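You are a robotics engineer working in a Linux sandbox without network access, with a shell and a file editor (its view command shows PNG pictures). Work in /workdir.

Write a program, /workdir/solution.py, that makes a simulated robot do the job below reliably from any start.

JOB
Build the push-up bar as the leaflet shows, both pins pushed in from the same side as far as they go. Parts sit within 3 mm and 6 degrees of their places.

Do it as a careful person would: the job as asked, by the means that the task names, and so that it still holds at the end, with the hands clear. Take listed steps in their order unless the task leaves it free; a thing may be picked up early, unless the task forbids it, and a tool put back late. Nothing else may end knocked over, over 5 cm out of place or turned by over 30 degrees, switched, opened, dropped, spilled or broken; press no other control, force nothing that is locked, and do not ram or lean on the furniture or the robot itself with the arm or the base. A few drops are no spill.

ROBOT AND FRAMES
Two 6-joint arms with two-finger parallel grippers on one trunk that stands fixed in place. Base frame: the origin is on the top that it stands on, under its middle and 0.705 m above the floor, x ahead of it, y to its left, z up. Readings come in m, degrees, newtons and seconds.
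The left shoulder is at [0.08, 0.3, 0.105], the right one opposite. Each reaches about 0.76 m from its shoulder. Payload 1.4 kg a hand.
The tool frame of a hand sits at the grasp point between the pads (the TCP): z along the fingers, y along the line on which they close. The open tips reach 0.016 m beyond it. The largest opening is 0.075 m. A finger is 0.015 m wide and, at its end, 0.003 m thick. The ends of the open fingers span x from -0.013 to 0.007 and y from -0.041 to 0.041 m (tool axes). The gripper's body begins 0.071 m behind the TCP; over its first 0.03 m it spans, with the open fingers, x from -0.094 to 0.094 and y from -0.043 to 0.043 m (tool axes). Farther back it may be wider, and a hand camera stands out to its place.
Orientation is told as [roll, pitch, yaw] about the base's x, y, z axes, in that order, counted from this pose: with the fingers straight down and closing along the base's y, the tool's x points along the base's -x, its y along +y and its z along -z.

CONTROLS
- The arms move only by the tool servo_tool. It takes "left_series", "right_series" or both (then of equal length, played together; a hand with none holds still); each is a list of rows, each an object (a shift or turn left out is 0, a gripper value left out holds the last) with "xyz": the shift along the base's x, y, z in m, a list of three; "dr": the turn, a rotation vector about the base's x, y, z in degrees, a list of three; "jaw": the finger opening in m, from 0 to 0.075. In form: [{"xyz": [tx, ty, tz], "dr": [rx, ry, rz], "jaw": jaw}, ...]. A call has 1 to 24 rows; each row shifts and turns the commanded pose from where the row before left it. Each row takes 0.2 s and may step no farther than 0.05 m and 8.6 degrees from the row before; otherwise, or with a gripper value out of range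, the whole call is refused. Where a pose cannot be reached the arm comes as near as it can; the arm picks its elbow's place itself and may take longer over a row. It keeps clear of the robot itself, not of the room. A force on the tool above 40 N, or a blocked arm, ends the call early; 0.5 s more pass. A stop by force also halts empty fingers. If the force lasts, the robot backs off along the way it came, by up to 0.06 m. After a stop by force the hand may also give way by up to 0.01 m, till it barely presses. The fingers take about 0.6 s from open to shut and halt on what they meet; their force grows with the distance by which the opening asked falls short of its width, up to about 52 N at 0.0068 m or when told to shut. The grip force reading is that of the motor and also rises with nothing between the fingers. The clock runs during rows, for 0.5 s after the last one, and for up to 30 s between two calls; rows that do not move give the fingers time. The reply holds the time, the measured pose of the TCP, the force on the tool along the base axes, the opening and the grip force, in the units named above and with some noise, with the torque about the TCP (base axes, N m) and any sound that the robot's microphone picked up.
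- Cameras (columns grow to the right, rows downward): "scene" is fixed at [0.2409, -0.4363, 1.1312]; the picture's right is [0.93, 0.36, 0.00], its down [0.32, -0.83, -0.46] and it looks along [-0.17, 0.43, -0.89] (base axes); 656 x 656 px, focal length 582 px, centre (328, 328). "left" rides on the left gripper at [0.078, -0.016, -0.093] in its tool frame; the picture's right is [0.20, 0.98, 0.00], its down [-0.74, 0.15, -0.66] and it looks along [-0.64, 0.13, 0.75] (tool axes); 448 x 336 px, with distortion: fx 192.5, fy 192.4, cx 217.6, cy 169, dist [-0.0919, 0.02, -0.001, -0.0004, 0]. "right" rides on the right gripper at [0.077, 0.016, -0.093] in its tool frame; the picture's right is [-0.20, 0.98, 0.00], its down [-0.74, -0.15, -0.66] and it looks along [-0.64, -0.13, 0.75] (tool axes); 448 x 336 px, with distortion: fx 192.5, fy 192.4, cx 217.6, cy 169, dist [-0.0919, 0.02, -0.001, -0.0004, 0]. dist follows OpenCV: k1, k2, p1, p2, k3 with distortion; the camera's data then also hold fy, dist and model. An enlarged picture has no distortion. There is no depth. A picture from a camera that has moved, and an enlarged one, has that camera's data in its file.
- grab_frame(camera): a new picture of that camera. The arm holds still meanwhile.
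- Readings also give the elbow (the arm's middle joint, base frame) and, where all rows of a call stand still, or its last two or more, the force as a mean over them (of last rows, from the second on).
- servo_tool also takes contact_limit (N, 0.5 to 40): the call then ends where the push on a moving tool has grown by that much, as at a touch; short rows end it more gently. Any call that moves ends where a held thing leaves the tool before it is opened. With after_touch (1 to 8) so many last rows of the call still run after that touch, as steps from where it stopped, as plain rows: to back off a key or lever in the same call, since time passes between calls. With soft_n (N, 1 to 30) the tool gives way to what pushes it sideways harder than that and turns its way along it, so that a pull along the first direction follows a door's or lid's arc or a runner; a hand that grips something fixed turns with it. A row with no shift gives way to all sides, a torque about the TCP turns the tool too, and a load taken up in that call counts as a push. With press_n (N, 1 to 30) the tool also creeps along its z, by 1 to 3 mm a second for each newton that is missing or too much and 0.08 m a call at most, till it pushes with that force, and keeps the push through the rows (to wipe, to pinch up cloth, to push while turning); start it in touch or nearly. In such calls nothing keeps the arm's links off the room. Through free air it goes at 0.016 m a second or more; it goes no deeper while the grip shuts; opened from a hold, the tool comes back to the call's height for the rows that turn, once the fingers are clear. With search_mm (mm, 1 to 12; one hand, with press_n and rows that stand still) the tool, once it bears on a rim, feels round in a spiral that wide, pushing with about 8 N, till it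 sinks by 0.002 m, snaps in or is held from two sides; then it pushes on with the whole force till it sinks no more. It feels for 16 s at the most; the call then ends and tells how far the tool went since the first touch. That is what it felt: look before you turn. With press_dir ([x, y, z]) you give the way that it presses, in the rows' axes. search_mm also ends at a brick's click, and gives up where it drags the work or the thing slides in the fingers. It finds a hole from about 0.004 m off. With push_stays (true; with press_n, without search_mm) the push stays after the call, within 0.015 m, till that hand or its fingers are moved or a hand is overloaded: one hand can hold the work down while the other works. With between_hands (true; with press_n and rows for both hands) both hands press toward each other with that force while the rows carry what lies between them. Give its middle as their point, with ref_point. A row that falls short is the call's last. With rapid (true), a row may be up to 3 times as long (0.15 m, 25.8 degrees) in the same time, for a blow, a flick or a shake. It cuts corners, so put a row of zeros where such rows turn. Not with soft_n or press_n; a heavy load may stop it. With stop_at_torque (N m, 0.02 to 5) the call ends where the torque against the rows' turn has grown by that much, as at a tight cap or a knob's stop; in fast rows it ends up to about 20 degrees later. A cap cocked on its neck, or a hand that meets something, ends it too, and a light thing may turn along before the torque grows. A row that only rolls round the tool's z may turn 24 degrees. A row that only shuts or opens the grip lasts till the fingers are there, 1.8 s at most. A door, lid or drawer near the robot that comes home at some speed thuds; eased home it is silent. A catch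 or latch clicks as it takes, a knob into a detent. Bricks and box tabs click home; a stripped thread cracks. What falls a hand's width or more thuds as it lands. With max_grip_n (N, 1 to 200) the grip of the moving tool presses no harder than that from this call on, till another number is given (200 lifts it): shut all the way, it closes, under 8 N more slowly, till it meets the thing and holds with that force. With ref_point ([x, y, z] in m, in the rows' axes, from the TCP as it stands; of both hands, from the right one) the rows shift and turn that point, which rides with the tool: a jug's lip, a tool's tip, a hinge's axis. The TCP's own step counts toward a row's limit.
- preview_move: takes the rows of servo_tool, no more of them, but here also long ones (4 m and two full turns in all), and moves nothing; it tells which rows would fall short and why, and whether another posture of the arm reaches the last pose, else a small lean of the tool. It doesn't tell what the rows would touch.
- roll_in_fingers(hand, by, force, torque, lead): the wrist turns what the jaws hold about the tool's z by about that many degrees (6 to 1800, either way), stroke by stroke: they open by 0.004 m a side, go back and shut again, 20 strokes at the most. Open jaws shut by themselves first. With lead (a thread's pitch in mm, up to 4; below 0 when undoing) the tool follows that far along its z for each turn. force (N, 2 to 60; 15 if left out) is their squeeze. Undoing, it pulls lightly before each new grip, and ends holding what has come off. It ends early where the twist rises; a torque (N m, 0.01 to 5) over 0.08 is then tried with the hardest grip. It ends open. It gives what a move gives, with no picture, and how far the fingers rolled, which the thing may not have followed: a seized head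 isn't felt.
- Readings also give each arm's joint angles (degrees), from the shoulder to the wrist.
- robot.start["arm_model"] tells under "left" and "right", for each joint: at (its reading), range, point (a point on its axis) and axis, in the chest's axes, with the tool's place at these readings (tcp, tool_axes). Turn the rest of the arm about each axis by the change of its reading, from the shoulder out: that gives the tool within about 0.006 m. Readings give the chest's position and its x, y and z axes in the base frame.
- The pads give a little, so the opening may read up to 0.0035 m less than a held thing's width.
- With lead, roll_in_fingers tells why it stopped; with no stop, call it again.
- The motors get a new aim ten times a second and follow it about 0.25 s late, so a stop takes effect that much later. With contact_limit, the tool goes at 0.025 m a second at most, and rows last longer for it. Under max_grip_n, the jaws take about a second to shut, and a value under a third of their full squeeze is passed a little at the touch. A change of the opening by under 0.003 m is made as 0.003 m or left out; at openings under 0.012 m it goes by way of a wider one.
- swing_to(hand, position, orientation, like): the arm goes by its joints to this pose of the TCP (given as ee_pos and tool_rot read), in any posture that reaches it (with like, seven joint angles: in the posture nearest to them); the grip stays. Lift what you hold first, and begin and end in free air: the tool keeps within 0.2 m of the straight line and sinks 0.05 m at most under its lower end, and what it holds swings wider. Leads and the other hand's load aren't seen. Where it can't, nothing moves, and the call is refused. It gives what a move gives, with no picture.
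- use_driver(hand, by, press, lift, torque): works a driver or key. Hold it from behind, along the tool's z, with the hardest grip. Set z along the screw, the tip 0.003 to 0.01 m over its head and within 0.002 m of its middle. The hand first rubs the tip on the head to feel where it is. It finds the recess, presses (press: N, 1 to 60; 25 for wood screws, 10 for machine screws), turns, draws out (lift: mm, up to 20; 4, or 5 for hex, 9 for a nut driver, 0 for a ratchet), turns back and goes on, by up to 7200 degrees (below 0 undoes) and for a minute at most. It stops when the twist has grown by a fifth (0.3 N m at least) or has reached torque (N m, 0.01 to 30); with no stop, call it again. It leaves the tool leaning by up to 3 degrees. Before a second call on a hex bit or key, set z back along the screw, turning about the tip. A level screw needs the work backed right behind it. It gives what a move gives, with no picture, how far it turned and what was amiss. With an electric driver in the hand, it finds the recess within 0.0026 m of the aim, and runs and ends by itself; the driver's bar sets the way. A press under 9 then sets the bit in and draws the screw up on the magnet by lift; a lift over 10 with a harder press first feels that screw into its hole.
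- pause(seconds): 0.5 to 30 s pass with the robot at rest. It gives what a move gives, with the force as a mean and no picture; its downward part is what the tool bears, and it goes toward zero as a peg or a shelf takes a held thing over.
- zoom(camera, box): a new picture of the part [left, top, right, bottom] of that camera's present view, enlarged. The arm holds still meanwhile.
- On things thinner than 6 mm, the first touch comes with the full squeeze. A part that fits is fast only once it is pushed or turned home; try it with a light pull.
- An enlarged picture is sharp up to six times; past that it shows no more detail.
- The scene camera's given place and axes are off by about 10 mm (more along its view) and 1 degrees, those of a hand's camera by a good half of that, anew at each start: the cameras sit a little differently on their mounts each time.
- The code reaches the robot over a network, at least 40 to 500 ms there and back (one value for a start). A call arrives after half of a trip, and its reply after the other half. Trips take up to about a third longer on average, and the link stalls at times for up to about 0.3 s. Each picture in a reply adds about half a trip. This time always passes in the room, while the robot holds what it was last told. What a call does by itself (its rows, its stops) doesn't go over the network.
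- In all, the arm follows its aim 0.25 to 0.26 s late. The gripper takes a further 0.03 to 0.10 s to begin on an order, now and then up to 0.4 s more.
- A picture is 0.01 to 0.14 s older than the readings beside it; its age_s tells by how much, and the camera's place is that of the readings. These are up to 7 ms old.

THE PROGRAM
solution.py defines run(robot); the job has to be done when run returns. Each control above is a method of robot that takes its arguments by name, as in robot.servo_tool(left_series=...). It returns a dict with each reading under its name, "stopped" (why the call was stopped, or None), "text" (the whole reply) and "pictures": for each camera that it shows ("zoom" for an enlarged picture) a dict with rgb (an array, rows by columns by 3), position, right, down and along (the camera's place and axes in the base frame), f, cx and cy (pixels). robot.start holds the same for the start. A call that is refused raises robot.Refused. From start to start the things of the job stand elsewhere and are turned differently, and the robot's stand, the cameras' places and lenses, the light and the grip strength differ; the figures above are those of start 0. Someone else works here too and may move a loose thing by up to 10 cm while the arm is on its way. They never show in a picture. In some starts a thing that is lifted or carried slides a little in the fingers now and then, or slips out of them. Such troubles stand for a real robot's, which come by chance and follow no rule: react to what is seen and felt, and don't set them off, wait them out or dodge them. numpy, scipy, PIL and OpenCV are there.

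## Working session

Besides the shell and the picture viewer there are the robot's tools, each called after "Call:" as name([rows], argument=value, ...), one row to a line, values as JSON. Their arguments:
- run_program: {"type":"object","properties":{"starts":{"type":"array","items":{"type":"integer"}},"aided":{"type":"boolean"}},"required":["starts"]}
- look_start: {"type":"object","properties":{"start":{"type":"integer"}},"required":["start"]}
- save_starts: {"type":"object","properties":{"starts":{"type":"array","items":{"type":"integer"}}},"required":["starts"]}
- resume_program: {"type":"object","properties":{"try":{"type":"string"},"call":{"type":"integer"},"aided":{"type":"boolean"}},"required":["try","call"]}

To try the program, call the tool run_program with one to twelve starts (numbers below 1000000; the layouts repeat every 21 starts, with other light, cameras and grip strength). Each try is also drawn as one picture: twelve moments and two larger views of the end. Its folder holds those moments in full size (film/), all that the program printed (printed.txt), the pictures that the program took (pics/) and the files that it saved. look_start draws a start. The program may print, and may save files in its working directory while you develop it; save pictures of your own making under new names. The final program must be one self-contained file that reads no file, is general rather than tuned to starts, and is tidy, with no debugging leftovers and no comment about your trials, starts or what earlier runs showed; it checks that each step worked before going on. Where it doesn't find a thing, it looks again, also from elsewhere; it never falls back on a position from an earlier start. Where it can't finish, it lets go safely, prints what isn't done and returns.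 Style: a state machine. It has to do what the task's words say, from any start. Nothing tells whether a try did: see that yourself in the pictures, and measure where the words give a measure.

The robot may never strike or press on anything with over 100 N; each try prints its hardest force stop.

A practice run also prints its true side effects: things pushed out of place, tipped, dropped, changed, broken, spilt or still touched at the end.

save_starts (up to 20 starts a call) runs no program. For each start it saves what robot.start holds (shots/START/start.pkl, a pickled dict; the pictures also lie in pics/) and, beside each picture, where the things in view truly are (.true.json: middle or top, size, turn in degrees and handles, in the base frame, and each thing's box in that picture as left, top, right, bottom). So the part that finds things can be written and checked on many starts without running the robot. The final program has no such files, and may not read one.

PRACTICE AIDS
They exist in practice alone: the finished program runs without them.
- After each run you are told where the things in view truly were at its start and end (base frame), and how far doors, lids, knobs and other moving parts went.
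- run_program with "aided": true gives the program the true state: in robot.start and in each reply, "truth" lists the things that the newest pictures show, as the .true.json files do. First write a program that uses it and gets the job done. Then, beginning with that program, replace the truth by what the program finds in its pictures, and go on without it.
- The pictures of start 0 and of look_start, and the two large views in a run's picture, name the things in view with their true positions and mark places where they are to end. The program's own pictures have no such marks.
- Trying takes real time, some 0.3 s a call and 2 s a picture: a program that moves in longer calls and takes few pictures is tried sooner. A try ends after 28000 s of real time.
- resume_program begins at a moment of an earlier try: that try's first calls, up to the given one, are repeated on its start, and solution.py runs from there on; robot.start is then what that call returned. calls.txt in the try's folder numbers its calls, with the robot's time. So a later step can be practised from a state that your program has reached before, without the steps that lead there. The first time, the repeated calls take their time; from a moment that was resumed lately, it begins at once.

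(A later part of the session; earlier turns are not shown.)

```bash
cd /workdir && cat src/arm.py
```

```text
# -------------------------------------------------------------------- arms

class Drift:
    """Learns how the true tool pose departs from the read one. A Kalman filter holds offsets of
    the joints, of the foot and of the tool, and a rest that fades as the posture changes."""

    def __init__(self, hand):
        self.hand, self.q, self.mean = hand, None, np.zeros(24)
        self.rest = spread(2.0, 0.45)
        sizes = [np.radians([1.3, 1.6, 1.6, 2.6, 2.6, 2.6]) ** 2, np.diag(spread(4, 0.6)),
                 np.diag(spread(3.5, 0.6)), np.diag(self.rest)]
        self.covariance = self.at_first = np.diag(np.concatenate(sizes))

    def basis(self, q):
        foot, upper, fore, wrist, tool = links(self.hand, q)
        pivot = apply(tool, -WRIST_TO_TCP)
        axes = [EZ, upper[:3, 1], fore[:3, 1], wrist[:3, 1], wrist[:3, 0], tool[:3, 2], EX, EY, EZ]
        points = [link[:3, 3] for link in (foot, upper, fore, wrist)] + [pivot] * 2 + [foot[:3, 3]] * 3
        back = tool[:3, :3].T
        turns = np.vstack([back @ np.cross(axes, tool[:3, 3] - points).T, back @ np.transpose(axes)])
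        return np.hstack([turns, np.vstack([back, np.zeros((3, 3))]), np.eye(6), np.eye(6)]
                         )[:, [*range(6), 9, 10, 11, 6, 7, 8, *range(12, 24)]]

    def state_at(self, q):
        keep = np.ones(24)
        if self.q is not None:
            keep[18:] = math.exp(-np.sum((q - self.q) ** 2) / 45 ** 2)
        covariance = self.covariance * np.outer(keep, keep)
        covariance[18:, 18:] += (1 - keep[-1] ** 2) * self.rest + spread(0.6, 0.15)
        return self.mean * keep, covariance

    def error(self, q):
        return self.basis(q) @ self.state_at(q)[0]

    def doubt(self, q):
        basis = self.basis(q)
        return basis @ self.state_at(q)[1] @ basis.T

    def unsettle(self):
        """Trusts what has been learnt less."""
        self.covariance = 0.8 * self.covariance + 0.2 * self.at_first

    def learn(self, q, error, doubt):
        """Takes in the error and its covariance as a fit has left them."""
        (mean, covariance), basis = self.state_at(q), self.basis(q)
        before = basis @ covariance @ basis.T
        gain = covariance @ basis.T @ np.linalg.inv(before)
        self.q, self.mean = q, mean + gain @ (error - basis @ mean)
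        self.covariance = covariance - gain @ (before - doubt) @ gain.T


class Arm:
    """One arm with its hand and camera. Its joints stick until the command leads them by a
    friction band, so every move adds that lead, joint by joint, in the direction of travel."""

    def __init__(self, robot, hand):
        self.robot, self.hand, self.drift = robot, hand, Drift(hand)
        self.lens = robot.start["pictures"][hand]
        self.command = read_tool(robot.start, hand)
        self.mount = inv(self.command) @ camera_pose(self.lens)
        self.tool = Body("tool", palm_shape())
        box = Shape(margin=0.005).solid(corners((-0.014, 0.014), (-0.014, 0.014), (-0.028, 0)))
        self.camera = Body(hand, box, self.mount, self.tool)
        self.hold = Body("hold", parent=self.tool)
        self.fingers = [Body("finger", finger_shape(side), parent=self.tool) for side in (-1, 1)]
        self.links = [Body("link", shape) for shape in link_shapes()]
        self.bodies = [self.tool, self.camera, *self.fingers, *self.links]
        self.lead = np.array([[-0.45, -1.6, -1.2, -1.0, -0.95, -0.8], [0.45, 1.3, 0.6, 1.0, 0.95, 0.8]])
        self.shut = self.jolted = False
        self.note(robot.start)

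    def note(self, reply):
        self.reply, self.width = reply, reply[self.hand + "_grip_width"]
        for side, finger in zip((-1, 1), self.fingers):
            finger.local = pose([0, side * self.width / 2, 0])
        self.stands_at(read_tool(reply, self.hand))

    def stands_at(self, read):
        self.read, self.q = read, inverse(self.hand, read)
        self.tool.local = nudged(read, self.drift.error(self.q))
        for body, where in zip(self.links, links(self.hand, self.q)):
            body.local = where

    def ghost(self, q):
        """The arm's bodies as they would stand at other joint angles."""
        return [Body("link", body.shape, where) for body, where in zip([*self.links, self.tool], links(self.hand, q))]

    def fingertips(self):
        return np.vstack([finger.cloud()[:24] for finger in self.fingers])

    def learn(self, doubt):
        """Keeps what a fit has found out about the tool's true pose."""
        self.drift.learn(self.q, twist_to(self.read, self.tool.local), doubt)

    def joints_for(self, goal, rounds=3):
        """The joint readings at which the tool truly is at the goal, or None."""
        q = inverse(self.hand, goal)
        for _ in range(rounds):
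            if q is not None:
                q = inverse(self.hand, goal @ inv(nudged(np.eye(4), self.drift.error(q))))
        return q

    def lag(self):
        commanded = inverse(self.hand, self.command)
        return np.zeros(6) if commanded is None else commanded - self.q

    def play(self, commands, jaw=None):
        """Sends commanded poses, one row each."""
        for first in range(0, len(commands), 24):
            poses = [self.command, *commands[first:first + 24]]
            rows = [{"xyz": (b[:3, 3] - a[:3, 3]).tolist(),
                     "dr": np.degrees(rotvec(b[:3, :3] @ a[:3, :3].T)).tolist()}
                    for a, b in zip(poses, poses[1:])]
            if jaw is not None:
                rows[0]["jaw"] = float(jaw)
            self.note(self.robot.servo_tool(**{self.hand + "_series": rows}))
            self.command = poses[-1]
            if self.reply["stopped"] or "out of reach" in self.reply["text"]:
                self.command, self.jolted = self.read.copy(), True
                raise Setback("the %s arm was stopped: %s" % (self.hand, self.reply["stopped"]))

    def rebase(self):
        """After a stop the commanded pose is known only roughly; this sets it anew."""
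        goal, reply = self.read, self.reply
        self.note(self.robot.swing_to(hand=self.hand, position=list(reply[self.hand + "_ee_pos"]),
                                      orientation=list(reply[self.hand + "_tool_rot"])))
        self.command, self.jolted = goal, False

    def send(self, joints):
        """Commands the given joint angles one after the other, then lets the arm come to rest."""
        commands, last = [], self.command
        for q in joints:
            goal = forward(self.hand, np.clip(q, JOINT_LOW + 0.3, JOINT_HIGH - 0.3))
            distance, angle = gap(last, goal)
            count = max(1, math.ceil(max(distance / 0.048, angle / 8.3)))
            commands += [between(last, goal, (k + 1) / count) for k in range(count)]
            last = goal
        self.play(commands + [last] * 2)

    def follow(self, path, free=True):
        """Takes the joints through the given angles. Free moves teach the friction bands."""
        start, at, lag = self.q, self.q, self.lag()
        moving = np.abs(np.array(path) - start).max(0) > [0.08, 0.1, 0.1, 0.15, 0.15, 0.25]
        way, run, joints = np.zeros(6), np.zeros(6), []
        for q in path:
            new = np.where(moving & (np.abs(q - at) > 1e-3), np.sign(q - at), way)
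            way, run = new, np.where(new == way, run, 0) + np.abs(q - at)
            held = np.clip(lag, *(self.lead.mean(0) + 0.6 * (self.lead - self.lead.mean(0))))
            wanted = np.where(way == 0, held, np.where(way > 0, self.lead[1], self.lead[0]))
            if not joints and np.abs(wanted - lag).max() > 0.6:
                joints.append(at + lag + 0.85 * (wanted - lag))
            lag, at = wanted, np.where(way != 0, q, at)
            joints.append(at + lag)
        self.send(joints)
        for i, lag in enumerate(self.lag()):
            if free and way[i]:
                side, gain = int(way[i] > 0), 0.7 if run[i] > 1.2 else 0.3
                surprise = gain * np.clip(lag - self.lead[side, i], -1, 1)
                self.lead[side, i] += surprise
                self.lead[1 - side, i] += 0.6 * surprise

    def swing(self, path):
        """Follows a path of joint angles at travelling speed, easing in and out."""
        path = np.array([self.q, *path])
        steps = np.diff(path, axis=0)
        marks = np.r_[0, np.cumsum(np.abs(steps / [4.5, 4.5, 5, 7, 7, 12]).max(1) + 1e-6)]
        count = max(2, math.ceil(marks[-1]))
        shares = np.r_[0.3, np.arange(1, count), count - 0.45, count - 0.15, count] / count
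        self.follow(np.array([np.interp(shares * marks[-1], marks, q) for q in path.T]).T)

    def line(self, goal, speed=0.06, free=True):
        """Straight move of the tool to a true pose."""
        start = self.tool.pose
        distance, angle = gap(start, goal)
        count = max(1, math.ceil(max(distance / (0.2 * speed), angle / (60 * speed))))
        shares = [(k + 1) / count for k in range(count)]
        if distance > 0.008:
            shares.insert(-1, 1 - 0.3 / count)
        path = [self.joints_for(between(start, goal, share)) for share in shares]
        if any(q is None for q in path) or joint_margin(path[-1]) < 0.5:
            raise Setback("the %s arm cannot reach there" % self.hand)
        self.follow(path, free)

    def relax(self):
        """Takes the strain off the joints, so that the hand stays put when it lets go."""
        self.send([self.q + self.lead.mean(0)])

    def grip(self, opening):
        self.play([self.command], min(opening, 0.075))
        self.shut = opening == 0
```

```bash
cd /workdir && cat src/job.py
```

```text
# ------------------------------------------------------------ state machine

class State(enum.Enum):
    WAKE = enum.auto()          # lift the hands and check how the cameras sit
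    SURVEY = enum.auto()        # find everything, and note which seats are filled
    CHOOSE = enum.auto()        # take the leaflet's next step and plan a grasp
    FETCH = enum.auto()         # grip the part and lift it
    CARRY = enum.auto()         # bring it before its seat, or over a spot to lay it on
    ENTER = enum.auto()         # line it up and start it into the seat
    PUSH = enum.auto()          # push it home
    LAY = enum.auto()           # lay it down, to grip it anew
    RELEASE = enum.auto()       # let go
    PRESS = enum.auto()         # press a pin's head home with the fingertips
    CHECK = enum.auto()         # draw the hand back, and see that the part stays
    INSPECT = enum.auto()       # with the hands clear, check the whole work
    RECOVER = enum.auto()       # back out after a setback
    GIVE_UP = enum.auto()       # put down what is held and tell what is not done
    DONE = enum.auto()


MOST_SETBACKS, MOST_DETOURS = 20, 12
WORK_AREA = corners(np.linspace(0.12, 0.55, 8), np.linspace(-0.22, 0.38, 10), (0.01, 0.1))
SEARCH_AREAS = corners((0.1, 0.28, 0.46), (-0.24, -0.06, 0.12, 0.3), [0.0])
PARKING = {"left": [[-bearing, -15, 90, 70, 90, 0] for bearing in (50, 70)],
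           "right": [[-bearing, *rest, 90, 0] for bearing in (60, 45, 85)
                     for rest in ([0, 90, 70], [30, 65, 55])]}


def leaflet(world):
    """The seats, in the order in which the leaflet fills them."""
    upright, _, bar, pin, _ = (part.kind for part in world.parts)
    sockets = {name: Body("socket", socket_shape(), parent=Body("end", None, pose(x * EX), world.sole))
               for name, x in (("first", -SOCKET_X), ("second", SOCKET_X))}
    forks = Body("forks", parent=Body("middle", None, pose(HOLE_Z * EZ), world.sole))
    return [*(Seat(name + " upright", upright, socket, TENON, 0.01, marks=[socket])
              for name, socket in sockets.items()),
            Seat("grip bar", bar, forks, UPRIGHT_TOP - HOLE_Z + BAR_RADIUS, SOCKET_X, marks=[*sockets.values()]),
            *(Seat(name + " pin", pin, Body("hole", None, facing_y(-1, UPRIGHT_HALF, 0, HOLE_Z), socket),
                   PIN_SHAFT, snug=0.001, marks=[socket, forks]) for name, socket in sockets.items())]


class Job:
    def __init__(self, robot):
        self.robot, self.world = robot, World(robot)
        self.arm, self.helper = self.world.arms["left"], self.world.arms["right"]
        self.seats = leaflet(self.world)
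        self.pin_seats = self.seats[-2:]
        self.keep_out = []          # room that belongs to other things
        self.lookers = [self.arm]   # the arms whose cameras are on the work
        self.part = self.grasp = self.target = None
        self.play = IN_FINGERS      # how far the held part may be from where it is believed to be
        self.way_out = None         # a tool pose to which the arm can back out in a straight line
        self.lifted = None          # the joint angles at which the held part was lifted
        self.retried = False        # whether its target has had a second try since it was chosen
        self.setbacks, self.detours = [], 0

    def run(self, state=State.WAKE):
        while state is not State.DONE:
            try:
                state = self.step(state)
            except (Setback, self.robot.Refused, ValueError) as trouble:
                self.setbacks.append(trouble)
                state = State.RECOVER if len(self.setbacks) <= MOST_SETBACKS else State.GIVE_UP

    def step(self, state):
        return getattr(self, state.name.lower())()

    # ---- moving

    def holding(self):
        return self.part is not None and self.part.parent is self.arm.hold

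    def planner(self, arm, leave_out=(), instead=()):
        bodies = [body for body in self.world.blockers()
                  if body not in (*arm.bodies, *leave_out) and body.parent is not arm.hold]
        return Planner(arm, [*bodies, *instead, *self.keep_out])

    def travel(self, arm, goal):
        """Takes an arm through free air to a tool pose or to joint angles."""
        q = goal if goal.ndim == 1 else arm.joints_for(goal)
        if joint_margin(q) < 1:
            raise Setback("the %s arm cannot reach there" % arm.hand)
        load = apply(inv(arm.tool.pose), self.part.cloud()) if self.holding() and arm is self.arm else ()
        arm.swing(self.planner(arm).route(q, arm.width, load))

    def parking(self, arm):
        """The outward posture in which an arm hides least of the work from the scene camera."""
        return min(np.array(PARKING[arm.hand], float),
                   key=lambda q: Solids(arm.ghost(q)).hide(self.world.eye, WORK_AREA).sum())

    def park(self, arm):
        """An arm that holds a part goes back over the place where that lay."""
        laden = arm is self.arm and self.holding() and self.lifted is not None
        goal = self.lifted if laden else self.parking(arm)
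        if np.abs(goal - arm.q).max() > 5:
            self.travel(arm, goal)
        self.lookers = [self.arm]

    def bring(self, distance, speed=0.06):
        """Takes the held part in a straight line to that distance from its target."""
        self.arm.line(self.tool_at(self.target.back(distance)), speed, free=distance > self.target.depth)

    def tool_at(self, where):
        """The tool pose that puts the held part at a pose."""
        return where @ inv(self.part.pose) @ self.arm.tool.pose

    def held_grasp(self):
        return Grasp(inv(self.part.pose) @ self.arm.tool.pose, self.grasp.width, 0.0)

    def hover(self, target):
        """Takes the held part through free air to just before a target."""
        twin = self.planner(self.arm).put(target, self.held_grasp())[1]
        if twin is None:
            raise Setback("the place for the %s is out of reach" % self.part.name)
        self.part.local = self.part.local @ inv(twin)
        goal, self.way_out = self.tool_at(target.back(target.depth + HOVER)), None
        self.travel(self.arm, goal)
        self.target, self.way_out = target, goal

    def open_hand(self):
        """Opens the fingers a little wider than the part, ready to draw back along them."""
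        self.arm.grip(self.grasp.width + SPARE)
        self.way_out = self.arm.tool.pose @ pose(-stand_off(self.part.kind, self.grasp) * EZ)

    def let_go(self):
        self.arm.relax()
        self.open_hand()
        self.part.place(self.part.pose)

    def fingertips_behind(self, distance):
        """The tool pose at which the shut fingertips are that far from the head of a pin that is home."""
        frame, axes = self.target.body.pose, self.arm.tool.pose[:3, :3]
        tool = pose(frame[:3, 3] - 0.013 * axes[:, 2], axes)
        tips = apply(inv(frame) @ tool, np.linspace(*finger_sections(1)[:2], 17).reshape(-1, 3))
        foremost = tips[np.hypot(*tips[:, :2].T) < PIN_RADIUS - 0.001, 2].min()
        return shifted(tool, (PIN_HEAD + distance - foremost) * frame[:3, 2])

    def back_out(self):
        goal, self.way_out = self.way_out, None
        if goal is not None:
            self.arm.line(goal, free=False)

    # ---- looking

    def expect(self, points, loose):
        """Looks at the work; whatever is loose has to be about where it is believed to be."""
        missing = self.world.look(self.lookers, points, loose)
        if any(body in loose or body is self.arm.tool for body in missing):
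            raise Setback("not seen as expected: " + ", ".join(body.name for body in missing))

    def expect_part(self, seated=False):
        part = self.part
        loose = {part: self.world.play(part)} | (self.marks() if seated else {})
        self.expect(np.vstack([part.cloud(), around(part.pose[:3, 3], 0.04)]), loose)

    def straighten(self, seat):
        """Takes a seat to be as it is when nothing strains it."""
        for mark in seat.marks:
            mark.local = np.eye(4)

    def marks(self):
        """The target's marks, set straight, with the leeway that they and the sole have."""
        self.straighten(self.target)
        return {mark: WOBBLY for mark in self.target.marks} | {self.world.sole: FLAT for _ in self.target.marks}

    def sight(self):
        """Looks at the held part and at its target. Returns how the part stands to that."""
        part, target = self.part, self.target
        if abs(self.arm.width - self.grasp.width) > 0.007:
            raise Setback("the %s has slipped from the fingers" % part.name)
        mouth = apply(target.back(target.depth), np.vstack(part.shape.hulls))
        ends = apply(target.body.pose, corners((-target.span, target.span), [0], [0]))
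        points = np.vstack([part.cloud(), mouth, *(around(end, 0.03) for end in ends)])
        self.expect(points, {self.arm.hold: self.play} | self.marks())
        if self.play is SLID:
            self.play = IN_FINGERS
        return target.offset(part)

    def take_bearings(self, arm, point, cost, tries=3):
        """Tries viewpoints for a point until the arm's camera has shown how its hand truly stands."""
        for view in itertools.islice(self.planner(arm).viewpoints(point, cost), tries):
            self.travel(arm, view)
            if not self.world.look([arm], around(point, 0.12), {}) and arm.drift.q is not None:
                return True
        return False

    def side_view(self, seat, bodies):
        """The point before a seat's mouth, and what it costs a camera to see that from the side."""
        frame, solids = seat.body.pose, Solids(bodies)
        points = apply(frame, np.outer(np.linspace(0.002, 0.05, 5), EZ))

        def cost(camera, _):
            sight = camera.pose[:3, 3] - frame[:3, 3]
            return (3 * abs(unit(sight) @ frame[:3, 2] - 0.5) + 4 * abs(unit(sight)[2] - 0.3)
                    + 4 * np.linalg.norm(sight) + 5 * solids.hide(camera, points).mean())

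        return points[2], cost

    def watch(self):
        """Sets the helper's camera where it sees the mouth of the target from the side."""
        helper = self.helper
        bodies = [body for body in self.world.blockers() if body not in (*helper.bodies, self.part)]
        if self.take_bearings(helper, *self.side_view(self.target, bodies)):
            self.lookers = [self.arm, helper]
        else:
            self.park(helper)
        return helper in self.lookers

    def stages(self):
        """Yields places in free air beside the sole where the helper could see the held pin from the side."""
        arm, seat, sole, grasp = self.arm, self.target, self.world.sole.pose, self.held_grasp()
        start = seat.back(seat.depth)
        for shift, swing, tilt in itertools.product((0.21, 0.13, 0.3, -0.13), (0, 25, -25), (0, 15, -15)):
            where = pose(start[:3, 3] + shift * sole[:3, 0] + 0.02 * EZ, turn(EZ, swing) @ start[:3, :3])
            stage = Seat("stage", seat.kind, Body("stage", None, where @ spin(EX, tilt)))
            twin = self.planner(arm).put(stage, grasp)[1]
            if twin is not None:
                ghost = arm.ghost(arm.joints_for(stage.back(HOVER) @ twin @ grasp.pose, 1))
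                views = self.planner(self.helper, arm.bodies, ghost).viewpoints(*self.side_view(stage, ghost))
                if next(views, None) is not None:
                    yield stage

    def show_pin(self):
        """A pin's tilt in the fingers shows only from the side. Where the helper has no such view
        of the pin's seat, it is shown the pin elsewhere."""
        for stage in itertools.islice(self.stages(), 3):
            self.hover(stage)
            if self.watch():
                self.sight()
                self.play = STEADY
                break
        self.park(self.helper)

    def searches(self, thing, overview):
        """Pictures in which to seek a thing, each with the centre and radius of its area and
        its arm: first the scene camera's, then those of the hands, from near its last place on."""
        world, last = self.world, thing.pose[:3, 3] * [1, 1, 0]
        areas = sorted([last, *SEARCH_AREAS], key=lambda centre: np.linalg.norm(centre - last))
        if thing not in world.parts:
            yield overview, WORK_AREA.mean(0), 0.42, None
        for centre in areas[:len(areas) if thing in world.parts else 0]:
            yield world.zoom(around(centre, 0.16) * [1, 1, 0.3]), centre, 0.14, None
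        for centre in areas:
            arm = world.arms["left" if centre[1] > 0 else "right"]
            self.park(self.helper if arm is self.arm else self.arm)
            self.take_bearings(arm, centre, lambda camera, _: gap(camera.pose, pose(centre + 0.35 * EZ))[0], 1)
            yield world.zoom(around(centre, 0.3) * [1, 1, 0], arm), centre, 0.16, arm

    def seek(self, thing, overview):
        """Finds a thing that is not where it was. Returns a close picture of it."""
        hints = [seat.back(0) for seat in self.seats if seat.kind is thing.kind]
        hints += [self.world.tray.pose @ holder for holder in thing.kind.holders]
        hints += [thing.pose] if thing in self.world.known else []
        self.world.known.discard(thing)
        for picture, centre, radius, arm in self.searches(thing, overview):
            closer = self.world.find(thing, picture, centre, radius, arm, hints)
            if closer:
                return closer
        raise Setback("the %s is nowhere to be seen" % thing.name)

    def take_stock(self):
        """With the hands out of the way, makes sure of every thing's place and of the seats."""
        world = self.world
        self.park(self.helper)
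        self.park(self.arm)
        overview = world.overview()
        for seat in self.seats:
            self.straighten(seat)
        moved = [thing for thing in (world.sole, world.tray) if not world.confirm(thing)]
        closer = [self.seek(thing, overview) for thing in moved]
        if moved:
            world.level([overview, *closer], {} if self.keep_out else {world.eye: spread((6, 6, 10), 0.6)})
        if not self.keep_out:
            self.map_table()
        loose = [part for part in world.parts if part.parent is not self.arm.hold]
        for part in [part for part in loose if not world.confirm(part)]:
            self.seek(part, overview)
        for seat in self.seats:
            seat.part = next((part for part in loose if part.kind is seat.kind and seat.is_filled_by(part)), None)
            if seat.part:
                seat.take(seat.part)

    def map_table(self):
        """Turns the sole's x toward the tray, and leaves the room beyond the tray and
        behind the pole to other things."""
        sole, tray = self.world.sole, self.world.tray
        if sole.pose[:3, 0] @ (tray.pose - sole.pose)[:3, 3] < 0:
            sole.local = sole.local @ spin(EZ, 180)
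        beyond = Shape().solid(corners((0.17, 0.6), (0.0, 0.6), (0, 0.22)))
        beyond.solid(corners((0.03, 0.6), (0.2, 0.6), (0, 0.2)))
        behind = Shape().solid(corners((-0.6, -0.05), (-0.25, 0.2), (0, 0.3)))
        self.keep_out = [Body("other things", beyond, tray.pose), Body("leaflet", behind)]

    # ---- planning

    def planners(self, part):
        """A planner for each arm with the other one parked; first the arm that holds the part or is nearer."""
        pairs = [(self.arm, self.helper), (self.helper, self.arm)]
        if not self.holding():
            pairs.sort(key=lambda pair: np.linalg.norm(arm_foot(pair[0].hand) - part.pose[:3, 3]))
        return [self.planner(arm, [part, *other.bodies], other.ghost(self.parking(other))) for arm, other in pairs]

    def places(self, kind, room):
        """Free places to lay a part on, the tray first, each as a list of spots at various turns.
        They lie between things that stand on the table, so there is table under them."""
        world = self.world
        standing = [world.sole.cloud(), world.tray.cloud(), np.array([arm_foot(hand) for hand in SIDE])]
        table = ConvexHull(np.vstack(standing)[:, :2]).equations
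        grid = corners(np.arange(0.12, 0.6, 0.06), np.arange(-0.3, 0.4, 0.06), [0.0])
        grid = grid[(grid[:, :2] @ table[:, :2].T + table[:, 2]).max(1) < -0.02]
        grid = sorted(grid, key=lambda point: np.linalg.norm(point - world.sole.pose[:3, 3]))
        hull = np.vstack(kind.shape.hulls)
        cloud = np.vstack([hull, (hull + hull.mean(0)) / 2])
        for point in [*apply(world.tray.pose, [(-0.03, -0.04, 0), (0.04, -0.04, 0)]), *grid]:
            body, spots = Body("spot", None, pose([*point[:2], world.ground(point[None])[0]])), []
            for yaw in range(0, 360, 30):
                lying = spin(EZ, yaw) @ kind.restings[0]
                lying = shifted(lying, -apply(lying, hull).mean(0) * [1, 1, 0])
                points = apply(body.pose @ lying, cloud)
                if room.distance(points + 0.002 * EZ).min() > 0 and np.ptp(world.ground(points)) == 0:
                    spots.append(Seat("spot", kind, body, lying=lying))
            yield spots

    def plan(self, part, seat):
        """How to bring a part to a seat or, with no seat given, to lay it down."""
        takes, gives, plans = [], [], []
        for planner in self.planners(part):
            if not self.holding():
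                takes += planner.takes(part)
            elif planner.arm is self.arm:
                takes += [Plan(1.0, planner, self.held_grasp(), np.eye(4))]
            plans = best_first([*plans, seat and plan_to(seat, takes)])
            if not (plans and plans[0].rating > FAIR) and self.detours < MOST_DETOURS:
                gives = seat and gives + planner.gives(seat)
                plans = best_first([*plans, plan_detour(self.places(part.kind, planner.room), takes, gives)])
            if plans and plans[0].rating > FAIR - DETOUR:
                break
        if not plans:
            raise Setback("no way to bring the %s to its place" % part.name)
        return plans[0]

    def choose_side(self, pin):
        """Both pins go in from one side, the one where the hands have more room."""
        def face(side):
            for seat in self.pin_seats:
                seat.body.local = facing_y(side, UPRIGHT_HALF, 0, HOLE_Z)

        def ease(side):
            face(side)
            return min(max((plan.rating for planner in self.planners(pin) for plan in planner.gives(seat)),
                           default=-9.0) for seat in self.pin_seats)

        face(-1 if ease(-1) > 0.1 else max((-1, 1), key=ease))

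    # ---- states

    def wake(self):
        for arm in (self.arm, self.helper):
            arm.swing([arm.q + [0, -4, -6, -2, 0, 0], arm.q + [0, -14, -8, -4, 0, 0]])
            pictures = [self.world.zoom(arm.fingertips(), arm)]
            self.park(arm)
            pictures.append(self.world.zoom(arm.fingertips(), arm))
            self.world.aim_hand_camera(arm, pictures)
        self.world.aim_scene_camera()
        return State.SURVEY

    def survey(self):
        self.take_stock()
        return State.CHOOSE

    def choose(self):
        seat = next((seat for seat in self.seats if seat.part is None), None)
        if seat is None:
            return State.INSPECT
        if not self.holding():
            spare = [part for part in self.world.parts
                     if part.kind is seat.kind and all(part is not other.part for other in self.seats)]
            self.part = min(spare, key=lambda part: gap(part.pose, seat.back(0))[0])
        if seat is self.pin_seats[0] and not self.pin_seats[1].part and not seat.is_entered_by(self.part):
            self.choose_side(self.part)
        plan = self.plan(self.part, seat if self.part.kind is seat.kind else None)
        if plan.planner.arm is not self.arm:
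            self.arm, self.helper = self.helper, self.arm
            self.park(self.helper)
        self.part.local = self.part.local @ plan.twin
        self.grasp, self.target, self.retried = plan.grasp, plan.target, False
        return State.CARRY if self.holding() else State.FETCH

    def fetch(self):
        arm, part, grasp = self.arm, self.part, self.grasp
        if abs(arm.width - grasp.width - SPARE) > 0.004:
            arm.grip(grasp.width + SPARE)
        joints = inverse(arm.hand, part.pose @ grasp.pose)
        if arm.drift.q is None and not self.take_bearings(
                arm, part.pose[:3, 3], lambda _, q: np.linalg.norm(q - joints) / 100):
            raise Setback("the %s hand's camera shows nothing that is known" % arm.hand)
        start = stand_off(part.kind, grasp)
        self.travel(arm, part.pose @ grasp.pose @ pose(-start * EZ))
        self.way_out = arm.tool.pose
        for back in (start - 0.012, 0.015, 0.0):
            self.expect_part()
            arm.line(part.pose @ grasp.pose @ pose(-back * EZ))
        arm.grip(0.0)
        if abs(arm.width - grasp.width) > 0.006:
            raise Setback("the fingers did not close on the %s" % part.name)
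        entered = self.target.is_entered_by(part)
        arm.hold.local, part.parent, part.local = np.eye(4), arm.hold, inv(grasp.pose)
        self.play = IN_FINGERS
        if entered:
            part.place(nearest_twin(part.kind, part.pose, self.target.back(0)), arm.hold)
            self.way_out = self.tool_at(self.target.back(self.target.depth + HOVER))
            self.lifted = arm.joints_for(self.way_out)
            return State.PUSH
        self.way_out = shifted(arm.tool.pose, LIFT * EZ)
        self.lifted = arm.joints_for(shifted(self.way_out, 0.02 * EZ))
        self.back_out()
        return State.CARRY

    def carry(self):
        target = self.target
        self.hover(target)
        watched = (target in self.pin_seats or self.retried) and self.watch()
        if target in self.pin_seats and not watched:
            self.show_pin()
            self.hover(target)
        self.sight()
        return State.ENTER if target in self.seats else State.LAY

    def enter(self):
        seat, misses = self.target, 0
        for attempt in range(8):
            self.bring(seat.depth + 0.005, 0.04)
            if self.sight()[1] < 0.0012 + 0.0001 * attempt:
                self.bring(seat.depth - 0.008, 0.04)
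                self.sight()
                if seat.is_entered_by(self.part):
                    return State.PUSH
                misses += 1
            self.bring(seat.depth + 0.023)
            if misses == 3:
                break
        raise Setback("the %s does not go in" % seat.name)

    def push(self):
        """In short stages, and at the end a little past home, so that the part truly bears.
        A part that sticks near home is let go, to settle, be pressed or be gripped anew."""
        seat, past = self.target, 0.002
        short, enough = seat.offset(self.part)[0], 0.005 if seat in self.pin_seats else seat.snug
        while past < 0.007 and seat.is_entered_by(self.part):
            aim = short - 0.014 if short > 0.018 else -past
            self.straighten(seat)
            self.bring(aim, 0.04)
            before, short = short, self.sight()[0]
            if aim < 0 and short < enough:
                return State.RELEASE
            if aim < 0 or before - short < 0.004:
                past += 0.0015
        if seat.is_entered_by(self.part) and short < seat.depth / 3:
            return State.RELEASE
        raise Setback("the %s does not go home" % seat.name)

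    def lay(self):
        self.bring(0.008)
        self.sight()
        self.bring(-0.001, 0.03)
        self.detours += 1
        return State.RELEASE

    def release(self):
        self.let_go()
        return State.PRESS if self.target in self.pin_seats else State.CHECK

    def press(self):
        """A pin springs back a little as it is let go. Pressed and eased off slowly, it stays."""
        arm, pin, seat = self.arm, self.part, self.target
        pin.place(pin.pose, seat.body)
        arm.line(self.fingertips_behind(seat.offset(pin)[0] + 0.014), free=False)
        arm.grip(0.0)
        self.way_out = arm.tool.pose
        self.expect_part(seated=True)
        for past in (0.003, 0.005):
            for distance in (-past, 0.012):
                arm.line(self.fingertips_behind(distance), 0.02, free=False)
            seat.take(pin)
            self.expect_part(seated=True)
            if seat.offset(pin)[0] < seat.snug:
                break
        self.open_hand()
        return State.CHECK

    def check(self):
        part, target = self.part, self.target
        self.back_out()
        target.take(part)
        self.expect_part(seated=True)
        if target in self.seats:
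            if not target.is_filled_by(part):
                raise Setback("the %s is not home" % target.name)
            target.part = part
            target.take(part)
        self.park(self.helper)
        return State.CHOOSE

    def inspect(self):
        self.take_stock()
        if any(seat.part is None for seat in self.seats):
            raise Setback("a part has come loose")
        print("The push-up bar is built, with both pins pushed home from the same side.")
        return State.DONE

    def recover(self):
        """A part that is still held gets a second try before everything is looked over again."""
        arm, self.play = self.arm, SLID
        for each in (self.arm, self.helper):
            each.drift.unsettle()
            if each.jolted:
                each.rebase()
        if self.holding() and abs(arm.width - self.grasp.width) > 0.007:
            self.part.place(self.part.pose)
            self.world.known.discard(self.part)
        if arm.shut and not self.holding():
            arm.grip(self.grasp.width + SPARE)
        self.back_out()
        again, self.retried = self.holding() and not self.retried, True
        return State.CARRY if again else State.SURVEY

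    def give_up(self):
        for step in (self.recover, self.set_down, lambda: self.park(self.helper), lambda: self.park(self.arm)):
            with contextlib.suppress(Setback, self.robot.Refused, ValueError):
                step()
        undone = ", ".join(seat.name for seat in self.seats if seat.part is None)
        print("Not done: %s (%s)." % (undone or "the last check", self.setbacks[-1]))
        return State.DONE

    def set_down(self):
        """Lays a held part on a free spot or, failing that, on whatever lies under it."""
        if self.holding():
            with contextlib.suppress(Setback):
                self.hover(self.plan(self.part, None).target)
            cloud = self.part.cloud()
            drop = (cloud[:, 2] - self.world.ground(cloud)).min()
            self.arm.line(shifted(self.arm.tool.pose, -drop * EZ), free=False)
            self.let_go()
            self.back_out()


def run(robot):
    Job(robot).run()
```

```bash
cd /workdir && cat src/plan.py src/kinds.py
```

```text
# ----------------------------------------------------------------- planning

SPARE = 0.02            # how much wider than a part the fingers open
LIFT = 0.038            # how far a part is lifted out of its holder
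HOVER = 0.026           # how far a part stands off from the mouth of its seat
FAIR = 0.1              # the rating from which no better plan is sought
DETOUR = 0.25           # what laying a part down counts against a plan


def hand_probes():
    """Balls that cover a shut hand: place, radius, the room wanted round them, and their finger."""
    rows = []
    for side in (-1, 1):
        sections = finger_sections(side)
        for a, b in zip(sections, sections[1:]):
            for share, across in itertools.product((0, 0.34, 0.67), (0, 0.5)):
                ring = a + share * (b - a)
                for point in ring + across * (np.roll(ring, 1, 0) - ring):
                    rows.append([*point, 0, np.interp(point[2], [-0.05, 0, 0.01], [0.008, 0.003, 0.0015]), side])
    balls = [(corners(np.linspace(-0.082, 0, 5), np.linspace(-0.033, 0.033, 4), [-0.073]), 0.014),
             (corners([-0.044], [0], np.linspace(-0.11, -0.17, 3)), 0.032),
             (corners(np.linspace(0, 0.06, 4), [0], [-0.12]), 0.012),
             (corners([0.086], [-0.016, 0.016], [-0.104]), 0.02)]
    return np.array(rows + [[*point, radius, 0.012, 0] for points, radius in balls for point in points])


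HAND_PROBES = hand_probes()
FOREARM_PROBES = corners(np.linspace(0, FOREARM, 7), [0], [FOREARM_RISE])
WRIST_PROBES = np.array([[0, 0, -0.035], [0.06, 0, -WRIST_LINK]])


def stand_off(kind, grasp):
    """How far the hand stands back from a grasp, for its fingertips to be well clear of the part."""
    points = apply(inv(grasp.pose), kind.shape.edges[:, :3])
    return max(0.055, 0.034 - points[np.abs(points[:, 0]) < 0.025, 2].min(initial=0))


@dataclass(eq=False)
class Seat:
    """Where a part is to go. It travels down the body's z, the last stretch of that in the fit."""
    name: str
    kind: Kind
    body: Body
    depth: float = 0.0                              # the length of the fit
    span: float = 0.0                               # half the part's extent along x, where it enters
    snug: float = 0.0025                            # the gap that may be left
    marks: list = field(default_factory=list)       # the places of parts on which the seat depends
    lying: np.ndarray = field(default_factory=lambda: np.eye(4))     # the part's pose in the body
    part: Thing = None

    def back(self, distance):
        """The part's pose that far short of home."""
        return self.body.pose @ pose(distance * EZ) @ self.lying

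    def offset(self, part):
        """How far a part is short of home, its leading end to the side, and how it is turned."""
        home = self.back(0)
        where = nearest_twin(self.kind, part.pose, home)
        ends = corners((-self.span, self.span), [0], [-self.depth])
        misses = apply(inv(self.body.pose) @ where @ inv(self.lying), ends) - ends
        turned = gap(home, where)[1]
        if not self.span:
            turned = math.degrees(math.acos(min(1.0, home[:3, 2] @ where[:3, 2])))
        return misses[:, 2].max(), np.hypot(*misses[:, :2].T).max(), turned

    def is_entered_by(self, part):
        short, aside, turned = self.offset(part)
        return -0.004 < short < self.depth - 0.004 and aside < 0.008 and turned < 8

    def is_filled_by(self, part):
        short, aside, turned = self.offset(part)
        return -0.003 < short < self.snug + 0.001 and aside < 0.004 and turned < 5

    def take(self, part):
        part.parent, part.local, part.lies = self.body, self.lying, not self.depth


class Planner:
    """Rates poses of one arm among some bodies: 1 is ample, below 0 impossible."""

    def __init__(self, arm, bodies):
        self.arm, self.room = arm, Solids(bodies)

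    def rate_joints(self, q, tool, width, load=(), wanted=1.0):
        foot, upper, fore, wrist, _ = links(self.arm.hand, q)
        probes = HAND_PROBES
        hand = apply(tool, probes[:, :3] + np.outer(probes[:, 5], EY) * width / 2)
        points = np.vstack([hand, apply(fore, FOREARM_PROBES), apply(wrist, WRIST_PROBES),
                            apply(tool, np.reshape(load, (-1, 3)))])
        radii = np.r_[probes[:, 3], np.full(9, 0.04), np.zeros(len(load))]
        needs = np.r_[probes[:, 4], np.full(9, 0.012), np.full(len(load), 0.004)].clip(0.004 * (wanted - 1))
        clear = np.minimum(self.room.distance(points), points[:, 2]) - radii
        own = apply(inv(upper), hand)
        own[:, 2] -= own[:, 2].clip(-SHOULDER_UP, UPPER_ARM)
        own_clear = (np.linalg.norm(own, axis=1) - probes[:, 3]).min() - 0.05
        return min(1.0, (clear / needs).min(), own_clear / 0.02, (joint_margin(q) - 2) / 8)

    def rate(self, tools, width, floor=0.0):
        """The worst rating of some poses; gives up once it is no better than the floor."""
        worst = 1.0
        for tool in tools:
            if tool[2, 2] > 0.3 or joint_margin(inverse(self.arm.hand, tool)) < -4:
                return -1.0
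            q = self.arm.joints_for(tool, 1)
            worst = min(worst, -1.0 if q is None else self.rate_joints(q, tool, width))
            if worst <= floor:
                break
        return worst

    def best_twin(self, kind, grasp, places):
        """The rating of a grasp at all these places of a part, and the twin that serves best."""
        best, back = (-1.0, None), pose(-stand_off(kind, grasp) * EZ)
        for twin in kind.twins:
            tools = [place @ twin @ grasp.pose for place in places]
            tilt = 0.25 * abs(tools[0][2, 1])
            if 1 - tilt > best[0]:
                floor = max(best[0] + tilt, 0)
                rating = self.rate([*tools, tools[0] @ back], grasp.width + SPARE, floor)
                if rating > floor:
                    rating = min(rating, self.rate(tools[:1], grasp.width) + 0.5)
                if rating > 0.15 and rating - tilt > best[0]:
                    best = (rating - tilt, twin)
        return best

    def pick(self, kind, where, grasp):
        return self.best_twin(kind, grasp, [where, shifted(where, LIFT * EZ)])

    def put(self, seat, grasp):
        return self.best_twin(seat.kind, grasp, [seat.back(0), seat.back(seat.depth + HOVER)])

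    def takes(self, part):
        return [Plan(rating - grasp.cost, self, grasp, twin) for grasp in part.kind.grasps
                for rating, twin in [self.pick(part.kind, part.pose, grasp)] if twin is not None]

    def gives(self, seat):
        return [Plan(rating - grasp.cost, self, grasp, twin) for grasp in seat.kind.grasps
                for rating, twin in [self.put(seat, grasp)] if twin is not None]

    def route(self, goal, width, load=()):
        """Joint angles that lead to the goal, arching over whatever is in the way."""
        start, shares, best = self.arm.q, np.linspace(0, 1, 17)[1:], (-9.0, None)
        for lift, lead in itertools.product((0, 8, 16, 26, 38), (0.0, 0.12)):
            eased = np.clip((shares - lead) / (1 - 2 * lead), 0, 1)
            arch = np.minimum(1, np.minimum(shares, 1 - shares) / 0.25)
            path = start + np.outer(eased, goal - start) + np.outer(arch, [0, -lift, -0.2 * lift, 0, 0, 0])
            path = np.clip(path, JOINT_LOW + 2, JOINT_HIGH - 2)
            rating = min(self.rate_joints(q, nudged(forward(self.arm.hand, q), self.arm.drift.error(q)),
                                          width, load, 1 + 5 * height)
                         + max(0, (10 - joint_margin(q)) / 8)
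                         for q, height in zip(path[:-1], arch))
            best = max(best, (rating - lift / 200, path), key=lambda item: item[0])
            if rating > 0.95:
                break
        if best[0] < min(0, self.rate_joints(start, self.arm.tool.pose, width, load)) - 0.2:
            raise Setback("no clear way for the %s arm" % self.arm.hand)
        return best[1]

    def viewpoints(self, point, cost):
        """Yields joint angles at which the hand's camera has a point in view and the arm has
        ample room, in the order of the cost, which is asked of the camera and the joint angles.
        Those that cost 3 or more are of no use."""
        arm, chance, views = self.arm, np.random.default_rng(0), []
        across, down, depth = chance.uniform([-0.7, -0.6, 0.17], [0.7, 0.4, 0.42], (30000, 3)).T
        seen = apply(arm.camera.pose, np.c_[across * depth, down * depth, depth])
        hand, margins = Solids([arm.tool, *arm.fingers]), 0.12 * np.vstack([np.eye(3), -np.eye(3)])
        hidden = np.any([hand.hide(arm.camera, seen + np.outer(depth, shift)) for shift in margins], axis=0)
        seen = apply(inv(arm.tool.pose), seen[~hidden])
        turns = chance.uniform([0, 0, 0], [360, 85, 360], (len(seen), 3))
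        for frame, offset in zip(Rotation.from_euler("zyz", turns, degrees=True).as_matrix() @ TOOL_DOWN, seen):
            tool = pose(point - frame @ offset, frame)
            q = inverse(arm.hand, tool)
            if joint_margin(q) > 10:
                views.append((cost(Body("camera", local=tool @ arm.camera.local), q), q, tool))
        for price, q, tool in sorted(views, key=lambda view: view[0]):
            if price < 3 and self.rate_joints(q, tool, arm.width, (), 10) > 0.95:
                yield q


@dataclass
class Plan:
    rating: float
    planner: Planner
    grasp: Grasp
    twin: np.ndarray        # of the part, as it is picked
    target: Seat = None


def best_first(plans):
    return sorted(filter(None, plans), key=lambda plan: -plan.rating)


def best_of(plans, rate, most=None):
    """The best of some plans once a further pose is rated too (None if none passes)."""
    best = None
    for plan in best_first(plans)[:most]:
        if best and plan.rating <= best.rating:
            break
        rating, twin = rate(plan.planner, plan.grasp)
        if twin is not None:
            best = best_first([best, replace(plan, rating=min(plan.rating, rating - plan.grasp.cost))])[0]
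    return best


def plan_to(target, takes, most=None):
    """The best of the ways to take a part that also bring it to the target."""
    plan = best_of(takes, lambda planner, grasp: planner.put(target, grasp), most)
    return plan and replace(plan, target=target)


def plan_detour(places, takes, gives=None):
    """The best way to lay a part down, and so that it can be gripped anew in one of the given ways.
    Each place is a list of spots; later places are tried only while no good way is known."""
    plans = []
    for spots in places if takes and gives != [] else []:
        for spot in spots:
            again = gives and best_of(gives, lambda planner, grasp: planner.pick(spot.kind, spot.back(0), grasp), 16)
            plan = plan_to(spot, takes, 24) if again or not gives else None
            if plan:
                plans.append(replace(plan, rating=min(plan.rating, (again or plan).rating) - DETOUR))
        if any(plan.rating > FAIR - DETOUR for plan in plans):
            break
    return next(iter(best_first(plans)), None)

# ------------------------------------------------------------------- kinds

@dataclass
class Grasp:
    pose: np.ndarray        # of the tool, in the part's frame
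    width: float
    cost: float


@dataclass
class Kind:
    """What is known about a sort of thing before it is seen."""
    name: str
    shape: Shape
    tint: tuple             # log red/green, log blue/green and log brightness, then their tolerances
    restings: list          # poses in which it can lie on a top, but for a turn about z
    twins: list = field(default_factory=lambda: [np.eye(4)])    # poses in which it looks the same
    grasps: list = field(default_factory=list)
    holders: list = field(default_factory=list)                 # its places in the tray


def spin(axis, degrees):
    return pose(rotation=turn(axis, degrees))


def nearest_twin(kind, where, like):
    """Of the poses that look the same as where, the one turned least from like."""
    return max((where @ twin for twin in kind.twins), key=lambda t: (t[:3, :3] * like[:3, :3]).sum())


def leaning_grasp(point, degrees, reach=0.0, frame=np.eye(4)):
    """A tool that closes along the frame's y on a point which lies reach beyond its TCP,
    with the frame's -z that many degrees from the fingers toward the camera."""
    return frame @ pose(point, turn(EY, -degrees) @ TOOL_DOWN) @ pose([0, 0, -reach])


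def upright_kind():
    grasps = []
    for lean in range(-135, 136, 9):
        cost = min(0.5, abs(lean - 27) / 90)
        height = 0.07 if abs(lean) < 90 else 0.03
        grasps.append(Grasp(leaning_grasp((0, 0, height), lean), 0.05, cost))
        grasps.append(Grasp(leaning_grasp((0, 0, 0.05), lean, 0.006), 0.05, cost + 0.1))
        if lean % 2 and abs(lean) > 25:
            grasps.append(Grasp(leaning_grasp((0, 0, 0.05), lean, 0, spin(EZ, 90)), 0.03, cost + 0.2))
    restings = [pose([0, 0, 0.015], turn(EY, 90)), pose([0, 0, UPRIGHT_HALF], turn(EX, 90)),
                pose([0, 0, TENON]), pose([0, 0, UPRIGHT_TOP], turn(EX, 180))]
    return Kind("upright", upright_shape(), (0.19, -0.38, 0.35, 0.1, 0.15, 0.4), restings,
                [spin(EZ, 0), spin(EZ, 180)], grasps, [pose([x, 0.055, RACK_TOP + 0.0005]) for x in RACK_XS])


def bar_kind():
    grasps = [Grasp(leaning_grasp((x, 0, 0), lean, 0.007, spin(EX, roll)), 2 * BAR_RADIUS,
                    abs(lean) / 120 + abs(roll) / 400 + abs(x + 0.01) * 5)
              for x in (-0.02, 0.02) for roll in range(-90, 90, 6) for lean in range(-36, 37, 12)]
    restings = [pose([0, 0, BAR_RADIUS], turn(EX, roll)) for roll in (0, 45, 90, 135)]
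    return Kind("grip bar", bar_shape(), (0.33, -0.26, -0.25, 0.1, 0.1, 0.35), restings,
                [spin(EZ, a) @ spin(EX, b) for a in (0, 180) for b in (0, 180)], grasps,
                [pose([0, -0.055, TRAY_FLOOR + BAR_RADIUS])])


def pin_kind():
    leans = [-110, -100, -90, -75, -60, -52, -45, 0, 45, 52, 60, 75, 83, 90, 97, 104, 111, 118]
    grasps = [Grasp(leaning_grasp((0, 0, 0.012), lean, 0.009), 2 * PIN_RADIUS, abs(lean) / 300)
              for lean in leans]
    restings = [pose([0, 0, PIN_RADIUS], turn(EY, 85)), pose([0, 0, PIN_HEAD], turn(EY, 180))]
    return Kind("pin", pin_shape(), (0.95, -0.1, -0.5, 0.3, 0.25, 0.6), restings,
                [spin(EZ, a) for a in range(0, 360, 10)], grasps,
                [pose([x, 0.055, TRAY_FLOOR + PIN_SHAFT]) for x in PIN_HOLDER_XS])


def sole_kind():
    return Kind("sole", sole_shape(), (0.0, 0.02, -0.5, 0.14, 0.14, 0.45), [pose([0, 0, SOLE_HEIGHT])],
                [spin(EZ, 0), spin(EZ, 180)])


def tray_kind():
    return Kind("tray", tray_shape(), (-0.3, 0.25, -0.2, 0.2, 0.17, 0.5), [np.eye(4)])


class Thing(Body):
    def __init__(self, kind, local=None, parent=None):
        super().__init__(kind.name, kind.shape, local, parent)
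        self.kind = kind
        self.lies = False       # whether it lies loose on a flat top
```

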